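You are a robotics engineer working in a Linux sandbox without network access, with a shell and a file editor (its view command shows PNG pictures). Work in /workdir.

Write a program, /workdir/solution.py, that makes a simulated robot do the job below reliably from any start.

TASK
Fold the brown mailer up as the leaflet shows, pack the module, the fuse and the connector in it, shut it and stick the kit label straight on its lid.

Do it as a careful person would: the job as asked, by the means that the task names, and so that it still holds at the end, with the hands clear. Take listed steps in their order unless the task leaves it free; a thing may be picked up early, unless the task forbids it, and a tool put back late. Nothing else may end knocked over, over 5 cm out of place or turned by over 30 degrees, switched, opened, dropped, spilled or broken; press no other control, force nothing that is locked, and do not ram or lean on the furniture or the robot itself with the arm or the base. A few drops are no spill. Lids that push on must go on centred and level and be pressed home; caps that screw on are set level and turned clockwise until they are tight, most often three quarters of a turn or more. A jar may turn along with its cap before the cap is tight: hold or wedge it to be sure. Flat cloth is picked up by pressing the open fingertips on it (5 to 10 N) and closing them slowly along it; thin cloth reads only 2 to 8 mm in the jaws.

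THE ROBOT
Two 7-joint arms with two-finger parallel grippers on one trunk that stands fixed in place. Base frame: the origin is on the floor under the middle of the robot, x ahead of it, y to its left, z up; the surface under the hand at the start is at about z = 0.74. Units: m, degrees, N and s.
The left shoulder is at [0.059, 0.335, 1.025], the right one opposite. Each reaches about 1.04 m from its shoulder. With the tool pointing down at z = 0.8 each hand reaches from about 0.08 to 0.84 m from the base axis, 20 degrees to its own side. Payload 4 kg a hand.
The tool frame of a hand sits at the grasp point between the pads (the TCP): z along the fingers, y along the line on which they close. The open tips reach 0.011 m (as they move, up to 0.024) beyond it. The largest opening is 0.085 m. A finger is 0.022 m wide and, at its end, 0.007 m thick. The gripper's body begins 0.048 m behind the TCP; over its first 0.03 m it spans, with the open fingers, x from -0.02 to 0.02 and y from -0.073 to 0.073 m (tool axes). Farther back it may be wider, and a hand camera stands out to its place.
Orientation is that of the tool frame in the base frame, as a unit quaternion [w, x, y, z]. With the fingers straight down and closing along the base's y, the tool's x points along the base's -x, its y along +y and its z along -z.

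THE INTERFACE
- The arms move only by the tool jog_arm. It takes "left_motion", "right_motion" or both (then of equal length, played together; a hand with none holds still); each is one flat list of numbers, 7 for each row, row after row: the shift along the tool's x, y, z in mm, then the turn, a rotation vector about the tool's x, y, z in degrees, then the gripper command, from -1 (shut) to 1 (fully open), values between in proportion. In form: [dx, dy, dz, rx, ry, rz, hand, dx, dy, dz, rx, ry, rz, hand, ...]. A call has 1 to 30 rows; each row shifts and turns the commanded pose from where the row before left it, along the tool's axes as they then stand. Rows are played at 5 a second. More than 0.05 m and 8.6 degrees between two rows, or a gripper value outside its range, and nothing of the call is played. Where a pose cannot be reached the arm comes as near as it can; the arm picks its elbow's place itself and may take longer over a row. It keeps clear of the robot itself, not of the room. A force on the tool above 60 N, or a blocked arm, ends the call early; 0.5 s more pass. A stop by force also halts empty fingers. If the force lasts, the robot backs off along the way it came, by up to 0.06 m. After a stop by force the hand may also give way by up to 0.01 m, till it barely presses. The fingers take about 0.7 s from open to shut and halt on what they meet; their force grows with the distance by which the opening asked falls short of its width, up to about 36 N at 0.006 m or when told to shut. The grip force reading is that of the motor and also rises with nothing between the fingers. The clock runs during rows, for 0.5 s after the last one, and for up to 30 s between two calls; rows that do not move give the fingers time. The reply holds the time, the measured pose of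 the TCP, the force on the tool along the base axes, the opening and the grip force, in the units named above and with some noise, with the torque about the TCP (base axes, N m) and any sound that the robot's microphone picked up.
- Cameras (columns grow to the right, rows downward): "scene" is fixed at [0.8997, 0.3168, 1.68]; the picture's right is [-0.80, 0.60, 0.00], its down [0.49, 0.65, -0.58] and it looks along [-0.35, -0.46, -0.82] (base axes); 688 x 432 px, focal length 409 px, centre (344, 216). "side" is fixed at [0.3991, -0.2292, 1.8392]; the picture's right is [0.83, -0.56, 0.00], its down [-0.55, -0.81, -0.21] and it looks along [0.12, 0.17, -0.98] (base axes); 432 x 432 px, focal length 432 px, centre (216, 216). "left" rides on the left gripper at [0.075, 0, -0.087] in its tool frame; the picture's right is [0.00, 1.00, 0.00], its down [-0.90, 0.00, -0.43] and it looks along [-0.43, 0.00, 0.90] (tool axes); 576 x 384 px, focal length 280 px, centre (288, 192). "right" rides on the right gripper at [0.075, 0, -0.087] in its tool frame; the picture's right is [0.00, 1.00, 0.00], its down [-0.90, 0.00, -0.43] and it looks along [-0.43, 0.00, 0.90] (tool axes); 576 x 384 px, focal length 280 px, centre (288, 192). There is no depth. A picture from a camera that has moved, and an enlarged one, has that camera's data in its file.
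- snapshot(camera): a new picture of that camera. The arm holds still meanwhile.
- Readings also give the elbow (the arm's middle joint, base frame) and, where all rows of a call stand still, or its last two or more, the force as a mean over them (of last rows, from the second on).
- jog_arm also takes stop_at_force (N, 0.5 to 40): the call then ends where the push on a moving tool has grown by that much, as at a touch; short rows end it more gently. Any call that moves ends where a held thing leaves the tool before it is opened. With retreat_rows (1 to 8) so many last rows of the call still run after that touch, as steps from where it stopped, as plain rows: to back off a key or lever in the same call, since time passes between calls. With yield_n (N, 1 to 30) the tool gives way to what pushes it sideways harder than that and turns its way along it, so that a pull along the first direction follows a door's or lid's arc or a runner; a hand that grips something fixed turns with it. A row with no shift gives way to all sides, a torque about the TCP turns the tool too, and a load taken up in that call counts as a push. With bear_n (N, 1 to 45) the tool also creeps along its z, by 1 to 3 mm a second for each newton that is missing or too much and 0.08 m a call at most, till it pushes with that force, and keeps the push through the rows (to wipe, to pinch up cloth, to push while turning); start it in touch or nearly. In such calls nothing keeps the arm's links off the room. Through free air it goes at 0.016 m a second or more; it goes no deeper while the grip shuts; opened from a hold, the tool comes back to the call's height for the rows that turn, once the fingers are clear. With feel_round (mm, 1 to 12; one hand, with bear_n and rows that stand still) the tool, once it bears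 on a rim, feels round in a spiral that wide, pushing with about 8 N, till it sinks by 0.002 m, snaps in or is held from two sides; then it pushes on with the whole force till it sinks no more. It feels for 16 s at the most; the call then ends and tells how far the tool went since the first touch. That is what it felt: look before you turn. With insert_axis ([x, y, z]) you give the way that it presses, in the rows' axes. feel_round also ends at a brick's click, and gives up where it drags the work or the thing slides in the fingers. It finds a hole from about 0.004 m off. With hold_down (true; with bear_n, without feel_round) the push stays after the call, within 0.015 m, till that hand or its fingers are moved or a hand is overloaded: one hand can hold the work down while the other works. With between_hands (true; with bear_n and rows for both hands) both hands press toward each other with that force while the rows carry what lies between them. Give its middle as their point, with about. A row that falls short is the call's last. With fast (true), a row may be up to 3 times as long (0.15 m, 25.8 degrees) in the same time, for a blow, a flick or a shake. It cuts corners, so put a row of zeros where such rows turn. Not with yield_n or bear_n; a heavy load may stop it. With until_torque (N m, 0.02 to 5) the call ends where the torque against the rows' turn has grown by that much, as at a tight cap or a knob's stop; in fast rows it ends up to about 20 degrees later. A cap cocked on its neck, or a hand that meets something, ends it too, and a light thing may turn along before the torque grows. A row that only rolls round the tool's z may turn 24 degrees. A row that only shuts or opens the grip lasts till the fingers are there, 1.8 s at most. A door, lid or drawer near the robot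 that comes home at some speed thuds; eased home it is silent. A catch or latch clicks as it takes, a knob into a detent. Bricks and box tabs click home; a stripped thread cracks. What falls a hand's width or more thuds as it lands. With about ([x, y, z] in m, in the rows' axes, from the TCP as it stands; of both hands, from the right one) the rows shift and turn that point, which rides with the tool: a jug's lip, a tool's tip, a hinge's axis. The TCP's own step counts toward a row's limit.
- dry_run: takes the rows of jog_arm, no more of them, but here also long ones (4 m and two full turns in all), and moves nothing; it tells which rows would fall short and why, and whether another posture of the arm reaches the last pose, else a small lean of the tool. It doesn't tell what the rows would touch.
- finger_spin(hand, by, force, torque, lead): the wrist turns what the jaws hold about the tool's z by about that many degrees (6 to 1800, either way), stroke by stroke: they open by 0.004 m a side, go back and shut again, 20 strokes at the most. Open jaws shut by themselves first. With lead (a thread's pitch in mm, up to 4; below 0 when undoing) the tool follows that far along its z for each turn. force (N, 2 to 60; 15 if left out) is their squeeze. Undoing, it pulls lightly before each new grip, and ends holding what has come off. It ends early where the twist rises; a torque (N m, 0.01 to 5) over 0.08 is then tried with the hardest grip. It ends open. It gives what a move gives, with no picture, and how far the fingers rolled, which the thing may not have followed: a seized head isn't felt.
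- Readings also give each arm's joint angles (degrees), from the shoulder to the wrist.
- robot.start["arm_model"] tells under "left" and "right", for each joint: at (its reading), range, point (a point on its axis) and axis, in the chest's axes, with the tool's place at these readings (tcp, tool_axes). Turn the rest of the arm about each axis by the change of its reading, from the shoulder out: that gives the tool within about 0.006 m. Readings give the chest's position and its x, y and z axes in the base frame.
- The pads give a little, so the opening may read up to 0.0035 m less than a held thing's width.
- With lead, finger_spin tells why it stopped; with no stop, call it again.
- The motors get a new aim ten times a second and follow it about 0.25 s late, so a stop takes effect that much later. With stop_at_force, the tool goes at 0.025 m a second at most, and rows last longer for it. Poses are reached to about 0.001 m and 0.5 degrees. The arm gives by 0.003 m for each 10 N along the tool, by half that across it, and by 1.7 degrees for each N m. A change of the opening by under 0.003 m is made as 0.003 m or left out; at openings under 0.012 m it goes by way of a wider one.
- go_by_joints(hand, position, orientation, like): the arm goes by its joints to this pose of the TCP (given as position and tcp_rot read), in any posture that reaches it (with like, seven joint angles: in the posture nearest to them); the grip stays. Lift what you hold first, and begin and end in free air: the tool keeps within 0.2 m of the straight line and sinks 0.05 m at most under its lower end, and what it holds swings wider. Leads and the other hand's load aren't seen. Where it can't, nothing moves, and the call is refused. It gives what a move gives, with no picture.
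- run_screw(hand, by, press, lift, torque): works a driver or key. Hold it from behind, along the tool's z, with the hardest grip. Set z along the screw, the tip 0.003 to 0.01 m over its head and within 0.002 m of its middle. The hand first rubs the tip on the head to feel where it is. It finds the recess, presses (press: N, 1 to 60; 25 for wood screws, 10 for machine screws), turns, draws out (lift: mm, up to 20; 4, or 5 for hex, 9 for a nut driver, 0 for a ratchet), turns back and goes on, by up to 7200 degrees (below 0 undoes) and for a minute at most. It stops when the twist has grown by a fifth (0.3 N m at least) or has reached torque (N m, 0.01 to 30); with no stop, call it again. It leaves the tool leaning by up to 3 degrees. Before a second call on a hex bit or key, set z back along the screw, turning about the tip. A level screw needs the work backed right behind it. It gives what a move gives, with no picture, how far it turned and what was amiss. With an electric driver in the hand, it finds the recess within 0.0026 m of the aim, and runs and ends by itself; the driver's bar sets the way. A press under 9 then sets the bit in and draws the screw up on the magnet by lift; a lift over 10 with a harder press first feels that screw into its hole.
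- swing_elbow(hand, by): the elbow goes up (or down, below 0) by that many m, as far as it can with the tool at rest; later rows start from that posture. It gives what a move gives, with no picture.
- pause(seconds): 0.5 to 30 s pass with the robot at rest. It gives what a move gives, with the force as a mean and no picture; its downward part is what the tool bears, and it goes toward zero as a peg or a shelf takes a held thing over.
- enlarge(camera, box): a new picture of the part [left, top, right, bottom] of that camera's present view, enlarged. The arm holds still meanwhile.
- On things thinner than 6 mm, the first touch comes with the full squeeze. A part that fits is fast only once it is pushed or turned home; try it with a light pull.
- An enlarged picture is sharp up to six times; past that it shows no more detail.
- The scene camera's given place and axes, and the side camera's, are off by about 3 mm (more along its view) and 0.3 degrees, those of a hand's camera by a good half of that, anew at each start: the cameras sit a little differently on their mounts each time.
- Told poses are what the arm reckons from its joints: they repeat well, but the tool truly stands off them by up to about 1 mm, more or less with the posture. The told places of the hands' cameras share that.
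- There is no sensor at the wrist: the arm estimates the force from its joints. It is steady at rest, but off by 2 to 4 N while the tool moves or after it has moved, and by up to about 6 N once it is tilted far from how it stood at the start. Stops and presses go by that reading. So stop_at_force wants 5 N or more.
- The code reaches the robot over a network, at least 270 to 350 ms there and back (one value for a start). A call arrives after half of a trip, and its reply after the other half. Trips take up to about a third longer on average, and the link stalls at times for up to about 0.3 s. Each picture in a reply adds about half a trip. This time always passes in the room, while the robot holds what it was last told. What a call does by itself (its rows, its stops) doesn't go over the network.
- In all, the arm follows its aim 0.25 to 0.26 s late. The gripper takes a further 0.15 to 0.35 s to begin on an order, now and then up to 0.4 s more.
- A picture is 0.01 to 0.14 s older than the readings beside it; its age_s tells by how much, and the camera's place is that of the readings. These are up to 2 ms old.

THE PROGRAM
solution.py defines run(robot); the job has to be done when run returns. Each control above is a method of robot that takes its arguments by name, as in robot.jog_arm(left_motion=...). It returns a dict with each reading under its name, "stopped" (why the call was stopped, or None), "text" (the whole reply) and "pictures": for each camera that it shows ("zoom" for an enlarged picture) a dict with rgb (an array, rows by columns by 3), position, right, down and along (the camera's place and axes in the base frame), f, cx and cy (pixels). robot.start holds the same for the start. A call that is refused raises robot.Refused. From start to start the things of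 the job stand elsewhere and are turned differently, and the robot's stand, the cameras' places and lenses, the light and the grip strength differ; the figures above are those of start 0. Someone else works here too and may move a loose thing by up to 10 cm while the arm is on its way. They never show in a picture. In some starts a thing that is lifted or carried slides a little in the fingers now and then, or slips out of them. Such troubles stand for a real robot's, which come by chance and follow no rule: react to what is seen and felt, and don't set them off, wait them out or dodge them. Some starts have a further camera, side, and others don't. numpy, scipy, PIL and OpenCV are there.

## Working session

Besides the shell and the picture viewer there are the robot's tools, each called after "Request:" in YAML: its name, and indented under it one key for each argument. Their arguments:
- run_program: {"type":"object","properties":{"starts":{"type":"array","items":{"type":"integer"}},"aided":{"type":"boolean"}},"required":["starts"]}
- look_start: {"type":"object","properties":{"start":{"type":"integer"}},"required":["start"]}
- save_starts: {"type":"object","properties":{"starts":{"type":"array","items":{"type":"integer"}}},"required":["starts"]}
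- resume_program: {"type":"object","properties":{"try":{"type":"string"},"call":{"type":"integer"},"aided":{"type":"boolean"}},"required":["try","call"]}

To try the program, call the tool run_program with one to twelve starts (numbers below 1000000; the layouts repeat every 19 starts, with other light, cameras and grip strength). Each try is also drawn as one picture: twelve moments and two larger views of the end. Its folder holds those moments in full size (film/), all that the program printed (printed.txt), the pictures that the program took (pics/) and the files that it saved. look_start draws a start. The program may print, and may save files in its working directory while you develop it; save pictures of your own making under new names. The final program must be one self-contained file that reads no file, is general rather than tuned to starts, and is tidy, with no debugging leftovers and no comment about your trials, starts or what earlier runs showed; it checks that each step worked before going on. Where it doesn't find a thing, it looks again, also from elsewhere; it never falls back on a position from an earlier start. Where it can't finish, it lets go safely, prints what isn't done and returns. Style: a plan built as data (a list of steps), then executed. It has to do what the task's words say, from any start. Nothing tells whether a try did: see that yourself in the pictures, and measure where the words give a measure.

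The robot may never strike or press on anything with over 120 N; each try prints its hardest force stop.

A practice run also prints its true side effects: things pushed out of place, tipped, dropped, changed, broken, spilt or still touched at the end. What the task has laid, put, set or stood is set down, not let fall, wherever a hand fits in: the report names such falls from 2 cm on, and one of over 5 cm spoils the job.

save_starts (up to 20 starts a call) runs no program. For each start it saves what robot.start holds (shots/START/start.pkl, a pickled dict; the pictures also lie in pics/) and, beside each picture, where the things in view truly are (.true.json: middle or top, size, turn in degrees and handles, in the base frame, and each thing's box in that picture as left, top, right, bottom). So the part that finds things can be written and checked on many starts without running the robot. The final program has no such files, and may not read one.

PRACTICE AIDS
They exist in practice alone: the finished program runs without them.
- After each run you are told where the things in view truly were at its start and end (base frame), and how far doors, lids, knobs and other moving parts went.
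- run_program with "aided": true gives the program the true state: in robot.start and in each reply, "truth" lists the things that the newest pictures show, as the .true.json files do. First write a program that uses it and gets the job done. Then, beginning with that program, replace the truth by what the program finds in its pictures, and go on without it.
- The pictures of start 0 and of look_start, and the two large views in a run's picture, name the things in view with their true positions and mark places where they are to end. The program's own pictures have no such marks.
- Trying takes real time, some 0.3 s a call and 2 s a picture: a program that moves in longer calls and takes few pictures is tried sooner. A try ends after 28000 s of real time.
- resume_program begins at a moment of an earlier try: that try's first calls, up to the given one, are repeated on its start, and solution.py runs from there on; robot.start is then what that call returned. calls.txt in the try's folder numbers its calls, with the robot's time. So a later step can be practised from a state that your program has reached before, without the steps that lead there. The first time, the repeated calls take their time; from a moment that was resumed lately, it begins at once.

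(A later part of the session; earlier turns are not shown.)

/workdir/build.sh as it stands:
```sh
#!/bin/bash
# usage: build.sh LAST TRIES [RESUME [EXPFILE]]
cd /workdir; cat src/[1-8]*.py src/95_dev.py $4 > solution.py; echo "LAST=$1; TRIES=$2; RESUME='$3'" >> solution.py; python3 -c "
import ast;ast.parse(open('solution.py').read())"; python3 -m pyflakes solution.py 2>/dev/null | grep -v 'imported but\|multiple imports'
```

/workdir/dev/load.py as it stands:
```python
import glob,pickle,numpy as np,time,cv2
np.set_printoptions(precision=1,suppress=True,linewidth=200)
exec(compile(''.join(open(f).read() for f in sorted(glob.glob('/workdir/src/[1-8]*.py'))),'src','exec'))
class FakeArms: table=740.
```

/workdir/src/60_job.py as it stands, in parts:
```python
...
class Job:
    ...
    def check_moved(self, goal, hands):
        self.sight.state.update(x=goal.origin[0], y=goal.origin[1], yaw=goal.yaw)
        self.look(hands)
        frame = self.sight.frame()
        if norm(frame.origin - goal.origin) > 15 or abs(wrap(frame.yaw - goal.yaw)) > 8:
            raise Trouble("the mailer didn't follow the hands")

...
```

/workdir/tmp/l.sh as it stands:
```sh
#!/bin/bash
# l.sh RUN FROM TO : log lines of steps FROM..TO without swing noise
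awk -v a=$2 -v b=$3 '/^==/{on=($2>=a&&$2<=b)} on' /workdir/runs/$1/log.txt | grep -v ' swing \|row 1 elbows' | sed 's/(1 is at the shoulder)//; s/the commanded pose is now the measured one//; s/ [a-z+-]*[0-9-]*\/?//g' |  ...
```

```bash
cd /workdir; ls data | tr '\n' ' '; python3 tmp/v7.py $(ls data | grep '^s[0-9]*.pkl' | tr -dc '0-9\n' | sort -n) 2>&1 | tail -22
```

```text
s1.pkl s18.pkl s4.pkl s5.pkl s6.pkl s7.pkl s8.pkl s9.pkl 1 edge 200.0 side -1 [7.4 2.9 0.4] [416.2 -12.1] 21 [476.2 -12.1] 17 clear 10.0 ['c'] 8
4 edge 295.0 side -1 [9.9 2.8 7.5] [538.5  54.3] 23 [378.5 114.3] 13 clear 20.0 ['c', 'f'] 8
5 edge 195.0 side -1 [7.1 5.6 2. ] [408.5  -7.1] 20 [388.5  52.9] 13 clear 10.0 ['c', 'm', 'f'] 7
6 edge 245.0 side 1 [3.  3.2 0.5] [428.7  35.4] 24 [398.7  25.4] 15 clear 16.0 ['f'] 7
7 edge 200.0 side -1 [8.8 1.4 1. ] [410.6  20.6] 15 [410.6  90.6] 18 clear 28.0 [] 7
8 edge 245.0 side -1 [4.6 4.1 0.9] [458.   11.6] 21 [398.   21.6] 15 clear 27.0 ['c', 'f'] 7
9 edge 245.0 side 1 [ 1.7 12.9  0.8] [461.5  27.1] 28 [451.5 -12.9] 22 clear 25.0 ['c'] 7
18 edge 395.0 side 1 [ 2.1 17.3  1.4] [584.9  -8.2] 36 [494.9   1.8] 13 clear 28.0 ['c'] 6
```

Request:
run_program:
  starts: [1,2,3,4,7,8]
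  aided: true

```text
start 1: the program ran to its end; ended at 115 s after 43 calls; force stops 0; side effects: none; picture: runs/076_start1/film.png
truly, at the start (base frame, m): brown mailer middle [0.355, -0.033, 0.741], turned -64.0 degrees; module middle [0.281, 0.294, 0.749], turned -149.0 degrees; brown mailer inside top [0.359, -0.031, 0.743], turned -64.0 degrees; fuse middle [0.474, 0.431, 0.75], turned 64.0 degrees; connector middle [0.386, 0.253, 0.751], turned -72.0 degrees; kit label middle [0.311, -0.339, 0.815], turned -78.0 degrees; brown mailer right back ear middle [0.481, -0.096, 0.741], turned to 0.0 degrees (shut 90.0, open 0.0); brown mailer right outer wall middle [0.409, -0.14, 0.741], turned to -0.0 degrees (shut 90.0, open 0.0); brown mailer back wall middle [0.432, 0.005, 0.741], turned to -0.0 degrees (shut 90.0, open 0.0); brown mailer right wall top middle [0.423, -0.169, 0.741], turned to 0.0 degrees (shut 90.0, open 0.0); brown mailer right lid wing middle [0.553, -0.047, 0.741], turned to 0.0 degrees (shut 90.0, open 0.0); brown mailer right inner wall middle [0.438, -0.198, 0.741], turned to 0.0 degrees (shut 90.0, open 0.0); brown mailer lid middle [0.507, 0.043, 0.741], turned to -0.0 degrees (shut 90.0, open 0.0); brown mailer right front ear middle [0.33, -0.171, 0.741], turned to -0.0 degrees (shut 90.0, open 0.0); brown mailer front wall middle [0.279, -0.071, 0.741], turned to 0.0 degrees (shut 90.0, open 0.0); brown mailer left back ear middle [0.381, 0.105, 0.741], turned to 0.0 degrees (shut 90.0, open 0.0)
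truly, at the end (base frame, m): brown mailer middle [0.42, -0.002, 0.742], turned -1.0 degrees; module middle [0.281, 0.294, 0.749], turned -149.0 degrees; brown mailer inside top [0.42, 0.002, 0.743], turned -1.0 degrees; fuse middle [0.474, 0.431, 0.75], turned 64.0 degrees; connector middle [0.361, 0.385, 0.751], turned -72.0 degrees; kit label middle [0.311, -0.339, 0.815], turned -78.0 degrees; brown mailer lid middle [0.424, 0.167, 0.742], turned to 0.0 degrees (shut 90.0, open 0.0); brown mailer tuck flap middle [0.426, 0.247, 0.742], turned to -0.0 degrees (shut 90.0, open 0.0); brown mailer back wall middle [0.422, 0.083, 0.742], turned to -0.0 degrees (shut 90.0, open 0.0); brown mailer front wall middle [0.418, -0.088, 0.742], turned to 0.0 degrees (shut 90.0, open 0.0); brown mailer left lid wing middle [0.324, 0.17, 0.742], turned to 0.0 degrees (shut 90.0, open 0.0); label feeder middle [0.358, -0.329, 0.777], turned -78.0 degrees; brown mailer right lid wing middle [0.525, 0.165, 0.742], turned to 0.0 degrees (shut 90.0, open 0.0); brown mailer left back ear middle [0.31, 0.084, 0.742], turned to 0.0 degrees (shut 90.0, open 0.0); brown mailer left front ear middle [0.306, -0.084, 0.742], turned to 0.0 degrees (shut 90.0, open 0.0); brown mailer right front ear middle [0.531, -0.089, 0.742], turned to 0.0 degrees (shut 90.0, open 0.0)
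truly, parts that move: brown mailer right back ear turns from 90 (shut) to 0 (open) degrees: 0 at the start, 0 to 0 on the way, 0 at the end; brown mailer right outer wall turns from 90 (shut) to 0 (open) degrees: -0 at the start, -0 to -0 on the way, 0 at the end; brown mailer back wall turns from 90 (shut) to 0 (open) degrees: -0 at the start, -0 to -0 on the way, -0 at the end; brown mailer right wall top turns from 90 (shut) to 0 (open) degrees: 0 at the start, 0 to 0 on the way, 0 at the end; brown mailer right lid wing turns from 90 (shut) to 0 (open) degrees: 0 at the start, 0 to 0 on the way, 0 at the end; brown mailer right inner wall turns from 90 (shut) to 0 (open) degrees: 0 at the start, 0 to 0 on the way, 0 at the end; brown mailer lid turns from 90 (shut) to 0 (open) degrees: -0 at the start, -0 to -0 on the way, 0 at the end; brown mailer right front ear turns from 90 (shut) to 0 (open) degrees: -0 at the start, -0 to -0 on the way, 0 at the end

start 2: the program ran to its end; ended at 181 s after 73 calls; force stops 0; side effects: none; picture: runs/076_start2/film.png
truly, at the start (base frame, m): brown mailer middle [0.5, -0.209, 0.741], turned -83.0 degrees; module middle [0.655, 0.1, 0.749], turned -85.0 degrees; brown mailer inside top [0.504, -0.209, 0.743], turned -83.0 degrees; fuse middle [0.736, 0.083, 0.75], turned -93.0 degrees; connector middle [0.541, 0.092, 0.751], turned 179.0 degrees; kit label middle [0.569, -0.433, 0.815], turned -128.0 degrees; label feeder middle [0.606, -0.463, 0.777], turned -128.0 degrees; brown mailer right inner wall middle [0.522, -0.392, 0.741], turned to 0.0 degrees (shut 90.0, open 0.0); brown mailer right wall top middle [0.518, -0.36, 0.741], turned to 0.0 degrees (shut 90.0, open 0.0);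 brown mailer right outer wall middle [0.514, -0.328, 0.741], turned to -0.0 degrees (shut 90.0, open 0.0); brown mailer right back ear middle [0.597, -0.311, 0.741], turned to 0.0 degrees (shut 90.0, open 0.0); brown mailer right front ear middle [0.43, -0.33, 0.741], turned to -0.0 degrees (shut 90.0, open 0.0); brown mailer right lid wing middle [0.681, -0.289, 0.741], turned to 0.0 degrees (shut 90.0, open 0.0); brown mailer back wall middle [0.586, -0.199, 0.741], turned to -0.0 degrees (shut 90.0, open 0.0); brown mailer left inner wall middle [0.479, -0.026, 0.741], turned to 0.0 degrees (shut 90.0, open 0.0); brown mailer front wall middle [0.416, -0.219, 0.741], turned to 0.0 degrees (shut 90.0, open 0.0)
truly, at the end (base frame, m): brown mailer middle [0.57, -0.059, 0.742], turned 2.0 degrees; module middle [0.7, 0.31, 0.749], turned -84.0 degrees; brown mailer inside top [0.57, -0.055, 0.743], turned 2.0 degrees; fuse middle [0.47, 0.33, 0.75], turned -93.0 degrees; connector middle [0.609, 0.32, 0.751], turned 179.0 degrees; kit label middle [0.569, -0.433, 0.815], turned -128.0 degrees; brown mailer lid middle [0.564, 0.11, 0.742], turned to -0.0 degrees (shut 90.0, open 0.0); brown mailer back wall middle [0.567, 0.027, 0.742], turned to 0.0 degrees (shut 90.0, open 0.0); brown mailer tuck flap middle [0.562, 0.19, 0.742], turned to 0.0 degrees (shut 90.0, open 0.0); brown mailer right lid wing middle [0.665, 0.115, 0.742], turned to 0.0 degrees (shut 90.0, open 0.0); brown mailer front wall middle [0.573, -0.144, 0.742], turned to -0.0 degrees (shut 90.0, open 0.0); brown mailer left lid wing middle [0.464, 0.108, 0.742], turned to 0.0 degrees (shut 90.0, open 0.0); brown mailer right back ear middle [0.68, 0.029, 0.742], turned to 0.0 degrees (shut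 90.0, open 0.0); brown mailer left back ear middle [0.455, 0.021, 0.742], turned to -0.0 degrees (shut 90.0, open 0.0); brown mailer left front ear middle [0.461, -0.147, 0.742], turned to 0.0 degrees (shut 90.0, open 0.0); brown mailer right front ear middle [0.685, -0.139, 0.742], turned to 0.1 degrees (shut 90.0, open 0.0)
truly, parts that move: brown mailer right inner wall turns from 90 (shut) to 0 (open) degrees: 0 at the start, 0 to 0 on the way, 0 at the end; brown mailer right wall top turns from 90 (shut) to 0 (open) degrees: 0 at the start, 0 to 0.1 on the way, 0.1 at the end; brown mailer right outer wall turns from 90 (shut) to 0 (open) degrees: -0 at the start, -0 to -0 on the way, 0 at the end; brown mailer right back ear turns from 90 (shut) to 0 (open) degrees: 0 at the start, 0 to 0 on the way, 0 at the end; brown mailer right front ear turns from 90 (shut) to 0 (open) degrees: -0 at the start, -0 to 0.1 on the way, 0.1 at the end; brown mailer right lid wing turns from 90 (shut) to 0 (open) degrees: 0 at the start, 0 to 0 on the way, 0 at the end; brown mailer back wall turns from 90 (shut) to 0 (open) degrees: -0 at the start, -0 to -0 on the way, 0 at the end; brown mailer left inner wall turns from 90 (shut) to 0 (open) degrees: 0 at the start, 0 to 0 on the way, 0 at the end

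start 3: the program ran to its end; ended at 143 s after 55 calls; force stops 0; side effects: none; picture: runs/076_start3/film.png
truly, at the start (base frame, m): brown mailer middle [0.531, -0.097, 0.741], turned -99.0 degrees; module middle [0.51, 0.223, 0.749], turned 53.0 degrees; brown mailer inside top [0.535, -0.097, 0.743], turned -99.0 degrees; fuse middle [0.58, 0.363, 0.75], turned 25.0 degrees; connector middle [0.666, 0.168, 0.751], turned 119.0 degrees; kit label middle [0.495, -0.454, 0.815], turned -119.0 degrees; brown mailer right outer wall middle [0.512, -0.215, 0.741], turned to -0.0 degrees (shut 90.0, open 0.0); brown mailer right wall top middle [0.507, -0.247, 0.741], turned to 0.0 degrees (shut 90.0, open 0.0); brown mailer right inner wall middle [0.502, -0.279, 0.741], turned to 0.0 degrees (shut 90.0, open 0.0); brown mailer right front ear middle [0.43, -0.194, 0.741], turned to -0.0 degrees (shut 90.0, open 0.0); brown mailer right back ear middle [0.597, -0.221, 0.741], turned to 0.0 degrees (shut 90.0, open 0.0); brown mailer front wall middle [0.447, -0.083, 0.741], turned to 0.0 degrees (shut 90.0, open 0.0); brown mailer left inner wall middle [0.561, 0.085, 0.741], turned to 0.0 degrees (shut 90.0, open 0.0); brown mailer back wall middle [0.616, -0.11, 0.741], turned to -0.0 degrees (shut 90.0, open 0.0); brown mailer left wall top middle [0.556, 0.054, 0.741], turned to 0.0 degrees (shut 90.0, open 0.0); brown mailer right lid wing middle [0.684, -0.224, 0.741], turned to 0.0 degrees (shut 90.0, open 0.0)
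truly, at the end (base frame, m): brown mailer middle [0.605, 0.043, 0.742], turned -178.0 degrees; module middle [0.461, 0.351, 0.749], turned 54.0 degrees; brown mailer inside top [0.605, 0.039, 0.743], turned -178.0 degrees; fuse middle [0.58, 0.363, 0.75], turned 25.0 degrees; connector middle [0.69, 0.28, 0.751], turned 119.0 degrees; kit label middle [0.495, -0.454, 0.815], turned -119.0 degrees; brown mailer lid middle [0.611, -0.127, 0.742], turned to 0.0 degrees (shut 90.0, open 0.0); brown mailer tuck flap middle [0.613, -0.207, 0.742], turned to 0.0 degrees (shut 90.0, open 0.0); brown mailer front wall middle [0.602, 0.128, 0.742], turned to 0.0 degrees (shut 90.0, open 0.0); brown mailer back wall middle [0.608, -0.043, 0.742], turned to -0.0 degrees (shut 90.0, open 0.0); brown mailer right lid wing middle [0.51, -0.131, 0.742], turned to 0.0 degrees (shut 90.0, open 0.0); brown mailer left lid wing middle [0.711, -0.124, 0.742], turned to 0.0 degrees (shut 90.0, open 0.0); brown mailer right back ear middle [0.495, -0.045, 0.742], turned to 0.0 degrees (shut 90.0, open 0.0); brown mailer left front ear middle [0.714, 0.131, 0.742], turned to 0.0 degrees (shut 90.0, open 0.0); brown mailer right front ear middle [0.49, 0.123, 0.742], turned to 0.0 degrees (shut 90.0, open 0.0); brown mailer left back ear middle [0.72, -0.038, 0.742], turned to 0.0 degrees (shut 90.0, open 0.0)
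truly, parts that move: brown mailer right outer wall turns from 90 (shut) to 0 (open) degrees: -0 at the start, -0 to -0 on the way, -0 at the end; brown mailer right wall top turns from 90 (shut) to 0 (open) degrees: 0 at the start, 0 to 0 on the way, 0 at the end; brown mailer right inner wall turns from 90 (shut) to 0 (open) degrees: 0 at the start, 0 to 0 on the way, 0 at the end; brown mailer right front ear turns from 90 (shut) to 0 (open) degrees: -0 at the start, -0 to -0 on the way, 0 at the end; brown mailer right back ear turns from 90 (shut) to 0 (open) degrees: 0 at the start, 0 to 0 on the way, 0 at the end; brown mailer front wall turns from 90 (shut) to 0 (open) degrees: 0 at the start, 0 to 0 on the way, 0 at the end; brown mailer left inner wall turns from 90 (shut) to 0 (open) degrees: 0 at the start, 0 to 0 on the way, 0 at the end; brown mailer back wall turns from 90 (shut) to 0 (open) degrees: -0 at the start, -0 to -0 on the way, -0 at the end

start 4: the program ran to its end; ended at 137 s after 56 calls; force stops 0; side effects: none; picture: runs/076_start4/film.png
truly, at the start (base frame, m): brown mailer middle [0.448, 0.055, 0.741], turned -71.0 degrees; module middle [0.611, 0.402, 0.749], turned 122.0 degrees; brown mailer inside top [0.452, 0.056, 0.743], turned -71.0 degrees; fuse middle [0.457, 0.342, 0.75], turned 18.0 degrees; connector middle [0.365, 0.367, 0.751], turned -89.0 degrees; kit label middle [0.461, -0.242, 0.815], turned -92.0 degrees; brown mailer front wall middle [0.368, 0.027, 0.741], turned to 0.0 degrees (shut 90.0, open 0.0); brown mailer right front ear middle [0.406, -0.079, 0.741], turned to -0.0 degrees (shut 90.0, open 0.0); brown mailer right outer wall middle [0.488, -0.058, 0.741], turned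 to -0.0 degrees (shut 90.0, open 0.0); brown mailer right wall top middle [0.499, -0.089, 0.741], turned to 0.0 degrees (shut 90.0, open 0.0); brown mailer right inner wall middle [0.509, -0.119, 0.741], turned to 0.0 degrees (shut 90.0, open 0.0); brown mailer left front ear middle [0.331, 0.133, 0.741], turned to -0.0 degrees (shut 90.0, open 0.0); brown mailer right back ear middle [0.565, -0.023, 0.741], turned to 0.0 degrees (shut 90.0, open 0.0); brown mailer back wall middle [0.529, 0.084, 0.741], turned to -0.0 degrees (shut 90.0, open 0.0); brown mailer left outer wall middle [0.408, 0.168, 0.741], turned to -0.0 degrees (shut 90.0, open 0.0); label feeder middle [0.509, -0.244, 0.777], turned -92.0 degrees
truly, at the end (base frame, m): brown mailer middle [0.538, 0.048, 0.742], turned 2.0 degrees; module middle [0.611, 0.402, 0.749], turned 122.0 degrees; brown mailer inside top [0.538, 0.052, 0.743], turned 2.0 degrees; fuse middle [0.45, 0.448, 0.75], turned 19.0 degrees; connector middle [0.35, 0.459, 0.751], turned -88.0 degrees; kit label middle [0.461, -0.242, 0.815], turned -92.0 degrees; label feeder middle [0.509, -0.244, 0.777], turned -92.0 degrees; brown mailer lid middle [0.533, 0.217, 0.742], turned to 0.0 degrees (shut 90.0, open 0.0); brown mailer tuck flap middle [0.53, 0.297, 0.742], turned to 0.0 degrees (shut 90.0, open 0.0); brown mailer front wall middle [0.541, -0.037, 0.742], turned to 0.0 degrees (shut 90.0, open 0.0); brown mailer back wall middle [0.536, 0.133, 0.742], turned to -0.0 degrees (shut 90.0, open 0.0); brown mailer right lid wing middle [0.633, 0.221, 0.742], turned to 0.0 degrees (shut 90.0, open 0.0); brown mailer left lid wing middle [0.432, 0.215, 0.742], turned to 0.0 degrees (shut 90.0, open 0.0); brown mailer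 left front ear middle [0.429, -0.04, 0.742], turned to 0.0 degrees (shut 90.0, open 0.0); brown mailer right front ear middle [0.654, -0.033, 0.742], turned to 0.0 degrees (shut 90.0, open 0.0); brown mailer right back ear middle [0.648, 0.136, 0.742], turned to 0.0 degrees (shut 90.0, open 0.0)
truly, parts that move: brown mailer front wall turns from 90 (shut) to 0 (open) degrees: 0 at the start, 0 to 0 on the way, 0 at the end; brown mailer right front ear turns from 90 (shut) to 0 (open) degrees: -0 at the start, -0 to -0 on the way, 0 at the end; brown mailer right outer wall turns from 90 (shut) to 0 (open) degrees: -0 at the start, -0 to -0 on the way, -0 at the end; brown mailer right wall top turns from 90 (shut) to 0 (open) degrees: 0 at the start, 0 to 0 on the way, 0 at the end; brown mailer right inner wall turns from 90 (shut) to 0 (open) degrees: 0 at the start, 0 to 0 on the way, 0 at the end; brown mailer left front ear turns from 90 (shut) to 0 (open) degrees: -0 at the start, -0 to -0 on the way, 0 at the end; brown mailer right back ear turns from 90 (shut) to 0 (open) degrees: 0 at the start, 0 to 0 on the way, 0 at the end; brown mailer back wall turns from 90 (shut) to 0 (open) degrees: -0 at the start, -0 to -0 on the way, -0 at the end

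start 7: the program ran to its end; ended at 95 s after 33 calls; force stops 0; side effects: none; picture: runs/076_start7/film.png
truly, at the start (base frame, m): brown mailer middle [0.47, 0.029, 0.741], turned 61.0 degrees; module middle [0.402, 0.503, 0.749], turned 127.0 degrees; brown mailer inside top [0.466, 0.031, 0.743], turned 61.0 degrees; fuse middle [0.306, 0.344, 0.75], turned 171.0 degrees; connector middle [0.614, 0.29, 0.751], turned -180.0 degrees; kit label middle [0.525, -0.259, 0.815], turned -78.0 degrees; brown mailer left back ear middle [0.341, -0.028, 0.741], turned to 0.0 degrees (shut 90.0, open 0.0); brown mailer left outer wall middle [0.411, -0.076, 0.741], turned to -0.0 degrees (shut 90.0, open 0.0); brown mailer left wall top middle [0.395, -0.104, 0.741], turned to 0.0 degrees (shut 90.0, open 0.0); brown mailer left inner wall middle [0.379, -0.131, 0.741], turned to 0.0 degrees (shut 90.0, open 0.0); brown mailer back wall middle [0.395, 0.071, 0.741], turned to -0.0 degrees (shut 90.0, open 0.0); brown mailer left lid wing middle [0.272, 0.025, 0.741], turned to 0.0 degrees (shut 90.0, open 0.0); brown mailer left front ear middle [0.488, -0.11, 0.741], turned to -0.0 degrees (shut 90.0, open 0.0); brown mailer lid middle [0.322, 0.112, 0.741], turned to -0.0 degrees (shut 90.0, open 0.0); brown mailer front wall middle [0.544, -0.013, 0.741], turned to 0.0 degrees (shut 90.0, open 0.0); brown mailer right back ear middle [0.451, 0.168, 0.741], turned to 0.0 degrees (shut 90.0, open 0.0)
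truly, at the end (base frame, m): brown mailer middle [0.416, 0.027, 0.742], turned 1.0 degrees; module middle [0.402, 0.503, 0.749], turned 127.0 degrees; brown mailer inside top [0.416, 0.031, 0.743], turned 1.0 degrees; fuse middle [0.306, 0.344, 0.75], turned 171.0 degrees; connector middle [0.614, 0.29, 0.751], turned -180.0 degrees; kit label middle [0.525, -0.259, 0.815], turned -78.0 degrees; brown mailer lid middle [0.415, 0.197, 0.741], turned to 0.0 degrees (shut 90.0, open 0.0); brown mailer tuck flap middle [0.414, 0.277, 0.742], turned to -0.0 degrees (shut 90.0, open 0.0); brown mailer front wall middle [0.417, -0.058, 0.742], turned to 0.0 degrees (shut 90.0, open 0.0); brown mailer back wall middle [0.415, 0.113, 0.742], turned to -0.0 degrees (shut 90.0, open 0.0); brown mailer right lid wing middle [0.515, 0.199, 0.742], turned to 0.0 degrees (shut 90.0, open 0.0); brown mailer left lid wing middle [0.314, 0.197, 0.742], turned to 0.0 degrees (shut 90.0, open 0.0); label feeder middle [0.572, -0.25, 0.777], turned -78.0 degrees; brown mailer right back ear middle [0.528, 0.112, 0.742], turned to 0.0 degrees (shut 90.0, open 0.0); brown mailer right front ear middle [0.529, -0.056, 0.742], turned to 0.0 degrees (shut 90.0, open 0.0); brown mailer left front ear middle [0.305, -0.058, 0.742], turned to -0.0 degrees (shut 90.0, open 0.0)
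truly, parts that move: brown mailer left back ear turns from 90 (shut) to 0 (open) degrees: 0 at the start, 0 to 0 on the way, 0 at the end; brown mailer left outer wall turns from 90 (shut) to 0 (open) degrees: -0 at the start, -0 to -0 on the way, -0 at the end; brown mailer left wall top turns from 90 (shut) to 0 (open) degrees: 0 at the start, 0 to 0.1 on the way, 0.1 at the end; brown mailer left inner wall turns from 90 (shut) to 0 (open) degrees: 0 at the start, 0 to 0 on the way, 0 at the end; brown mailer back wall turns from 90 (shut) to 0 (open) degrees: -0 at the start, -0 to -0 on the way, -0 at the end; brown mailer left lid wing turns from 90 (shut) to 0 (open) degrees: 0 at the start, 0 to 0 on the way, 0 at the end; brown mailer left front ear turns from 90 (shut) to 0 (open) degrees: -0 at the start, -0 to -0 on the way, -0 at the end; brown mailer lid turns from 90 (shut) to 0 (open) degrees: -0 at the start, -0 to -0 on the way, 0 at the end

start 8: the program ran to its end; ended at 141 s after 55 calls; force stops 0; side effects: none; picture: runs/076_start8/film.png
truly, at the start (base frame, m): brown mailer middle [0.388, 0.01, 0.741], turned -60.0 degrees; module middle [0.631, 0.289, 0.749], turned -137.0 degrees; brown mailer inside top [0.391, 0.012, 0.743], turned -60.0 degrees; fuse middle [0.388, 0.283, 0.75], turned -173.0 degrees; connector middle [0.536, 0.254, 0.751], turned 180.0 degrees; kit label middle [0.518, -0.344, 0.815], turned -63.0 degrees; label feeder middle [0.561, -0.321, 0.777], turned -63.0 degrees; brown mailer right inner wall middle [0.479, -0.15, 0.741], turned to 0.0 degrees (shut 90.0, open 0.0); brown mailer right wall top middle [0.463, -0.122, 0.741], turned to 0.0 degrees (shut 90.0, open 0.0);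 brown mailer right outer wall middle [0.447, -0.094, 0.741], turned to -0.0 degrees (shut 90.0, open 0.0); brown mailer right back ear middle [0.517, -0.046, 0.741], turned to 0.0 degrees (shut 90.0, open 0.0); brown mailer right front ear middle [0.37, -0.129, 0.741], turned to -0.0 degrees (shut 90.0, open 0.0); brown mailer left lid wing middle [0.486, 0.182, 0.741], turned to 0.0 degrees (shut 90.0, open 0.0); brown mailer right lid wing middle [0.586, 0.007, 0.741], turned to 0.0 degrees (shut 90.0, open 0.0); brown mailer left back ear middle [0.405, 0.15, 0.741], turned to 0.0 degrees (shut 90.0, open 0.0); leaflet middle [0.794, -0.029, 0.873], turned -97.0 degrees
truly, at the end (base frame, m): brown mailer middle [0.46, 0.001, 0.742], turned -1.0 degrees; module middle [0.631, 0.289, 0.749], turned -137.0 degrees; brown mailer inside top [0.46, 0.005, 0.743], turned -1.0 degrees; fuse middle [0.361, 0.369, 0.75], turned -174.0 degrees; connector middle [0.561, 0.36, 0.751], turned 179.0 degrees; kit label middle [0.518, -0.344, 0.815], turned -63.0 degrees; brown mailer lid middle [0.464, 0.171, 0.742], turned to 0.0 degrees (shut 90.0, open 0.0); brown mailer tuck flap middle [0.466, 0.251, 0.742], turned to -0.0 degrees (shut 90.0, open 0.0); brown mailer front wall middle [0.459, -0.084, 0.742], turned to 0.0 degrees (shut 90.0, open 0.0); brown mailer back wall middle [0.462, 0.087, 0.741], turned to -0.0 degrees (shut 90.0, open 0.0); brown mailer left lid wing middle [0.363, 0.174, 0.742], turned to 0.0 degrees (shut 90.0, open 0.0); brown mailer right lid wing middle [0.565, 0.17, 0.742], turned to 0.0 degrees (shut 90.0, open 0.0); label feeder middle [0.561, -0.321, 0.777], turned -63.0 degrees; brown mailer left back ear middle [0.35, 0.088, 0.742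], turned to 0.0 degrees (shut 90.0, open 0.0); brown mailer left front ear middle [0.346, -0.081, 0.742], turned to 0.0 degrees (shut 90.0, open 0.0); brown mailer right front ear middle [0.571, -0.085, 0.742], turned to 0.0 degrees (shut 90.0, open 0.0)
truly, parts that move: brown mailer right inner wall turns from 90 (shut) to 0 (open) degrees: 0 at the start, 0 to 0 on the way, 0 at the end; brown mailer right wall top turns from 90 (shut) to 0 (open) degrees: 0 at the start, 0 to 0.1 on the way, 0.1 at the end; brown mailer right outer wall turns from 90 (shut) to 0 (open) degrees: -0 at the start, -0 to -0 on the way, -0 at the end; brown mailer right back ear turns from 90 (shut) to 0 (open) degrees: 0 at the start, 0 to 0 on the way, 0 at the end; brown mailer right front ear turns from 90 (shut) to 0 (open) degrees: -0 at the start, -0 to 0.2 on the way, 0 at the end; brown mailer left lid wing turns from 90 (shut) to 0 (open) degrees: 0 at the start, 0 to 0 on the way, 0 at the end; brown mailer right lid wing turns from 90 (shut) to 0 (open) degrees: 0 at the start, 0 to 0 on the way, 0 at the end; brown mailer left back ear turns from 90 (shut) to 0 (open) degrees: 0 at the start, 0 to 0 on the way, 0 at the end
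```

```bash
cd /workdir; for s in 1 2 3 4 7 8; do echo "--- $s"; tmp/l.sh 076_start$s 1 2 150 | grep -v '^=='; done
```

```text
--- 1
  #26 picked connector ('left', 0) [385.0, 258.0] 28.1
  #33 lr (355,-32,297) err 0.4 0.7 0.6 mis 0
  #36 lr (356,-32,296) err 0.8 0.7 0.4 mis 0
  #43 lr (421,-2,359) err 0.6 0.3 -0.3 mis 0
--- 2
  #30 picked module ('left', 0) [654.0, 100.0] 42.0
  #42 picked fuse ('left', 0) [736.0, 82.0] 22.1
  #53 picked connector ('left', 0) [540.0, 91.0] 28.1
  #60 lr (500,-209,277) err 0.3 0.1 -0.3 mis 0
  #63 lr (501,-209,277) err 0.6 0.2 -0.4 mis 0
  #73 lr (570,-59,362) err 0.2 -0.1 -0.1 mis 0
--- 3
  #26 picked module ('left', 0) [510.0, 221.0] 42.1
  #37 picked connector ('left', 0) [665.0, 167.0] 28.1
  #44 lr (532,-96,261) err 0.8 1.3 -0.3 mis 0
  #47 lr (532,-96,261) err 0.8 1.2 -0.3 mis 0
  #55 lr (605,44,182) err 0.1 0.8 -0.1 mis 0
--- 4
  #27 picked fuse ('left', 0) [459.0, 343.0] 21.8
  #38 picked connector ('left', 0) [367.0, 368.0] 28.1
  #45 lr (448,55,289) err 0.4 -0.2 0.4 mis 0
  #48 lr (449,55,290) err 0.5 0.2 0.6 mis 0
  #56 lr (539,48,362) err 1.0 -0.2 -0.1 mis 0
--- 7
  #23 lr (470,30,61) err 0.4 1.1 -0.5 mis 0
  #26 lr (470,30,60) err 0.2 0.8 -0.5 mis 0
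  #33 lr (417,28,0) err 1.1 1.1 -0.6 mis 0
--- 8
  #26 picked fuse ('left', 0) [388.0, 282.0] 22.0
  #37 picked connector ('left', 0) [535.0, 253.0] 28.0
  #44 lr (387,11,300) err -1.0 1.3 -0.2 mis 0
  #48 lr (388,11,300) err 0.1 0.6 -0.2 mis 0
  #55 lr (460,2,359) err 0.0 1.2 -0.1 mis 0
```

```bash
cd /workdir; sed -i 's/norm(frame.origin - goal.origin) > 15 or/norm(frame.origin - goal.origin) > 20 or/' src/60_job.py; ./build.sh 20 3
```

```text
(no output)
```

Request:
run_program:
  starts: [1,2,3,4,7,8,9,10,11,16,17,18]
  aided: true

```text
start 1: the program ran to its end; ended at 1298 s after 490 calls; force stops 0; side effects: none; picture: runs/077_start1/film.png
truly, at the start (base frame, m): brown mailer middle [0.355, -0.033, 0.741], turned -64.0 degrees; module middle [0.281, 0.294, 0.749], turned -149.0 degrees; brown mailer inside top [0.359, -0.031, 0.743], turned -64.0 degrees; fuse middle [0.474, 0.431, 0.75], turned 64.0 degrees; connector middle [0.386, 0.253, 0.751], turned -72.0 degrees; kit label middle [0.311, -0.339, 0.815], turned -78.0 degrees; brown mailer right back ear middle [0.481, -0.096, 0.741], turned to 0.0 degrees (shut 90.0, open 0.0); brown mailer right outer wall middle [0.409, -0.14, 0.741], turned to -0.0 degrees (shut 90.0, open 0.0); brown mailer back wall middle [0.432, 0.005, 0.741], turned to -0.0 degrees (shut 90.0, open 0.0); brown mailer right wall top middle [0.423, -0.169, 0.741], turned to 0.0 degrees (shut 90.0, open 0.0); brown mailer right lid wing middle [0.553, -0.047, 0.741], turned to 0.0 degrees (shut 90.0, open 0.0); brown mailer right inner wall middle [0.438, -0.198, 0.741], turned to 0.0 degrees (shut 90.0, open 0.0); brown mailer lid middle [0.507, 0.043, 0.741], turned to -0.0 degrees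 (shut 90.0, open 0.0); brown mailer right front ear middle [0.33, -0.171, 0.741], turned to -0.0 degrees (shut 90.0, open 0.0); brown mailer front wall middle [0.279, -0.071, 0.741], turned to 0.0 degrees (shut 90.0, open 0.0); brown mailer left back ear middle [0.381, 0.105, 0.741], turned to 0.0 degrees (shut 90.0, open 0.0)
truly, at the end (base frame, m): brown mailer middle [0.477, 0.012, 0.741], turned 89.0 degrees; module middle [0.475, 0.009, 0.752], turned 178.0 degrees; brown mailer inside top [0.473, 0.012, 0.743], turned 89.0 degrees; connector middle [0.479, 0.064, 0.754], turned -3.0 degrees; kit label middle [0.477, 0.013, 0.799], turned -91.0 degrees; label feeder middle [0.358, -0.329, 0.777], turned -78.0 degrees; brown mailer right wall top middle [0.479, 0.099, 0.799], turned to 92.8 degrees (shut 90.0, open 0.0); brown mailer right back ear middle [0.448, 0.1, 0.769], turned to 89.5 degrees (shut 90.0, open 0.0); green plug middle [0.306, -0.638, 0.746], turned -90.0 degrees; brown mailer right outer wall middle [0.479, 0.103, 0.771], turned to 89.5 degrees (shut 90.0, open 0.0); brown mailer left wall top middle [0.475, -0.076, 0.799], turned to 93.3 degrees (shut 90.0, open 0.0); brown mailer right inner wall middle [0.478, 0.095, 0.771], turned to 86.5 degrees (shut 90.0, open 0.0); brown mailer right lid wing middle [0.478, 0.09, 0.776], turned to 92.4 degrees (shut 90.0, open 0.0); brown mailer right front ear middle [0.511, 0.098, 0.769], turned to 89.5 degrees (shut 90.0, open 0.0); brown mailer left back ear middle [0.444, -0.075, 0.769], turned to 89.5 degrees (shut 90.0, open 0.0); brown mailer left outer wall middle [0.474, -0.079, 0.771], turned to 89.5 degrees (shut 90.0, open 0.0)
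truly, parts that move: brown mailer right back ear turns from 90 (shut) to 0 (open) degrees: 0 at the start, -38.2 to 153.8 on the way, 89.5 at the end; brown mailer right outer wall turns from 90 (shut) to 0 (open) degrees: -0 at the start, -0 to 90.5 on the way, 89.5 at the end; brown mailer back wall turns from 90 (shut) to 0 (open) degrees: -0 at the start, -0 to 149.3 on the way, 91.1 at the end; brown mailer right wall top turns from 90 (shut) to 0 (open) degrees: 0 at the start, 0 to 98.5 on the way, 92.8 at the end; brown mailer right lid wing turns from 90 (shut) to 0 (open) degrees: 0 at the start, -6.6 to 155.6 on the way, 92.4 at the end; brown mailer right inner wall turns from 90 (shut) to 0 (open) degrees: 0 at the start, 0 to 99.5 on the way, 86.5 at the end; brown mailer lid turns from 90 (shut) to 0 (open) degrees: -0 at the start, -21.1 to 91.3 on the way, 91.3 at the end; brown mailer right front ear turns from 90 (shut) to 0 (open) degrees: -0 at the start, -58.5 to 154 on the way, 89.5 at the end

start 2: the program ran to its end; ended at 1292 s after 496 calls; force stops 0; side effects: none; picture: runs/077_start2/film.png
truly, at the start (base frame, m): brown mailer middle [0.5, -0.209, 0.741], turned -83.0 degrees; module middle [0.655, 0.1, 0.749], turned -85.0 degrees; brown mailer inside top [0.504, -0.209, 0.743], turned -83.0 degrees; fuse middle [0.736, 0.083, 0.75], turned -93.0 degrees; connector middle [0.541, 0.092, 0.751], turned 179.0 degrees; kit label middle [0.569, -0.433, 0.815], turned -128.0 degrees; label feeder middle [0.606, -0.463, 0.777], turned -128.0 degrees; brown mailer right inner wall middle [0.522, -0.392, 0.741], turned to 0.0 degrees (shut 90.0, open 0.0); brown mailer right wall top middle [0.518,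 -0.36, 0.741], turned to 0.0 degrees (shut 90.0, open 0.0); brown mailer right outer wall middle [0.514, -0.328, 0.741], turned to -0.0 degrees (shut 90.0, open 0.0); brown mailer right back ear middle [0.597, -0.311, 0.741], turned to 0.0 degrees (shut 90.0, open 0.0); brown mailer right front ear middle [0.43, -0.33, 0.741], turned to -0.0 degrees (shut 90.0, open 0.0); brown mailer right lid wing middle [0.681, -0.289, 0.741], turned to 0.0 degrees (shut 90.0, open 0.0); brown mailer back wall middle [0.586, -0.199, 0.741], turned to -0.0 degrees (shut 90.0, open 0.0); brown mailer left inner wall middle [0.479, -0.026, 0.741], turned to 0.0 degrees (shut 90.0, open 0.0); brown mailer front wall middle [0.416, -0.219, 0.741], turned to 0.0 degrees (shut 90.0, open 0.0)
truly, at the end (base frame, m): brown mailer middle [0.472, -0.011, 0.741], turned 90.0 degrees; module middle [0.47, -0.014, 0.752], turned 0.0 degrees; brown mailer inside top [0.468, -0.011, 0.743], turned 90.0 degrees; fuse middle [0.469, -0.065, 0.753], turned -179.0 degrees; connector middle [0.47, 0.041, 0.754], turned 178.0 degrees; kit label middle [0.469, -0.011, 0.799], turned -89.0 degrees; label feeder middle [0.606, -0.463, 0.777], turned -128.0 degrees; brown mailer left wall top middle [0.472, -0.099, 0.799], turned to 92.8 degrees (shut 90.0, open 0.0); brown mailer left back ear middle [0.441, -0.099, 0.769], turned to 89.5 degrees (shut 90.0, open 0.0); brown mailer right wall top middle [0.472, 0.077, 0.799], turned to 92.5 degrees (shut 90.0, open 0.0); brown mailer left outer wall middle [0.472, -0.102, 0.771], turned to 89.5 degrees (shut 90.0, open 0.0); brown mailer left inner wall middle [0.472, -0.095, 0.771], turned to 86.5 degrees (shut 90.0, open 0.0); brown mailer left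 lid wing middle [0.472, -0.09, 0.776], turned to 91.2 degrees (shut 90.0, open 0.0); brown mailer left front ear middle [0.504, -0.099, 0.769], turned to 89.5 degrees (shut 90.0, open 0.0); brown mailer right back ear middle [0.441, 0.076, 0.769], turned to 89.5 degrees (shut 90.0, open 0.0); brown mailer right outer wall middle [0.472, 0.08, 0.771], turned to 89.5 degrees (shut 90.0, open 0.0)
truly, parts that move: brown mailer right inner wall turns from 90 (shut) to 0 (open) degrees: 0 at the start, 0 to 110.7 on the way, 86.7 at the end; brown mailer right wall top turns from 90 (shut) to 0 (open) degrees: 0 at the start, 0 to 98.7 on the way, 92.5 at the end; brown mailer right outer wall turns from 90 (shut) to 0 (open) degrees: -0 at the start, -0 to 90.5 on the way, 89.5 at the end; brown mailer right back ear turns from 90 (shut) to 0 (open) degrees: 0 at the start, -39.8 to 156.6 on the way, 89.5 at the end; brown mailer right front ear turns from 90 (shut) to 0 (open) degrees: -0 at the start, -56.8 to 153.2 on the way, 89.5 at the end; brown mailer right lid wing turns from 90 (shut) to 0 (open) degrees: 0 at the start, -6.4 to 155.5 on the way, 92 at the end; brown mailer back wall turns from 90 (shut) to 0 (open) degrees: -0 at the start, -0 to 149.7 on the way, 91.1 at the end; brown mailer left inner wall turns from 90 (shut) to 0 (open) degrees: 0 at the start, 0 to 97.6 on the way, 86.5 at the end

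start 3: the program ran to its end; ended at 1262 s after 478 calls; force stops 0; side effects: none; picture: runs/077_start3/film.png
truly, at the start (base frame, m): brown mailer middle [0.531, -0.097, 0.741], turned -99.0 degrees; module middle [0.51, 0.223, 0.749], turned 53.0 degrees; brown mailer inside top [0.535, -0.097, 0.743], turned -99.0 degrees; fuse middle [0.58, 0.363, 0.75], turned 25.0 degrees; connector middle [0.666, 0.168, 0.751], turned 119.0 degrees; kit label middle [0.495, -0.454, 0.815], turned -119.0 degrees; brown mailer right outer wall middle [0.512, -0.215, 0.741], turned to -0.0 degrees (shut 90.0, open 0.0); brown mailer right wall top middle [0.507, -0.247, 0.741], turned to 0.0 degrees (shut 90.0, open 0.0); brown mailer right inner wall middle [0.502, -0.279, 0.741], turned to 0.0 degrees (shut 90.0, open 0.0); brown mailer right front ear middle [0.43, -0.194, 0.741], turned to -0.0 degrees (shut 90.0, open 0.0); brown mailer right back ear middle [0.597, -0.221, 0.741], turned to 0.0 degrees (shut 90.0, open 0.0); brown mailer front wall middle [0.447, -0.083, 0.741], turned to 0.0 degrees (shut 90.0, open 0.0); brown mailer left inner wall middle [0.561, 0.085, 0.741], turned to 0.0 degrees (shut 90.0, open 0.0); brown mailer back wall middle [0.616, -0.11, 0.741], turned to -0.0 degrees (shut 90.0, open 0.0); brown mailer left wall top middle [0.556, 0.054, 0.741], turned to 0.0 degrees (shut 90.0, open 0.0); brown mailer right lid wing middle [0.684, -0.224, 0.741], turned to 0.0 degrees (shut 90.0, open 0.0)
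truly, at the end (base frame, m): brown mailer middle [0.516, 0.002, 0.741], turned 91.0 degrees; module middle [0.514, 0.0, 0.752], turned 1.0 degrees; brown mailer inside top [0.512, 0.002, 0.743], turned 91.0 degrees; fuse middle [0.513, -0.052, 0.753], turned 2.0 degrees; connector middle [0.511, 0.055, 0.754], turned 177.0 degrees; kit label middle [0.512, 0.003, 0.799], turned -89.0 degrees; label feeder middle [0.537, -0.477, 0.777], turned -119.0 degrees; brown mailer right wall top middle [0.514, 0.09, 0.799], turned to 92.4 degrees (shut 90.0, open 0.0); brown mailer left wall top middle [0.517, -0.085, 0.8], turned to 88.2 degrees (shut 90.0, open 0.0); brown mailer right outer wall middle [0.514, 0.093, 0.771], turned to 89.5 degrees (shut 90.0, open 0.0); brown mailer left back ear middle [0.486, -0.086, 0.769], turned to 89.5 degrees (shut 90.0, open 0.0); brown mailer right inner wall middle [0.514, 0.086, 0.771], turned to 86.9 degrees (shut 90.0, open 0.0); brown mailer right lid wing middle [0.514, 0.081, 0.776], turned to 90.9 degrees (shut 90.0, open 0.0); brown mailer left outer wall middle [0.517, -0.089, 0.771], turned to 89.5 degrees (shut 90.0, open 0.0); brown mailer left inner wall middle [0.517, -0.082, 0.771], turned to 91.1 degrees (shut 90.0, open 0.0); brown mailer left lid wing middle [0.517, -0.076, 0.776], turned to 93.5 degrees (shut 90.0, open 0.0)
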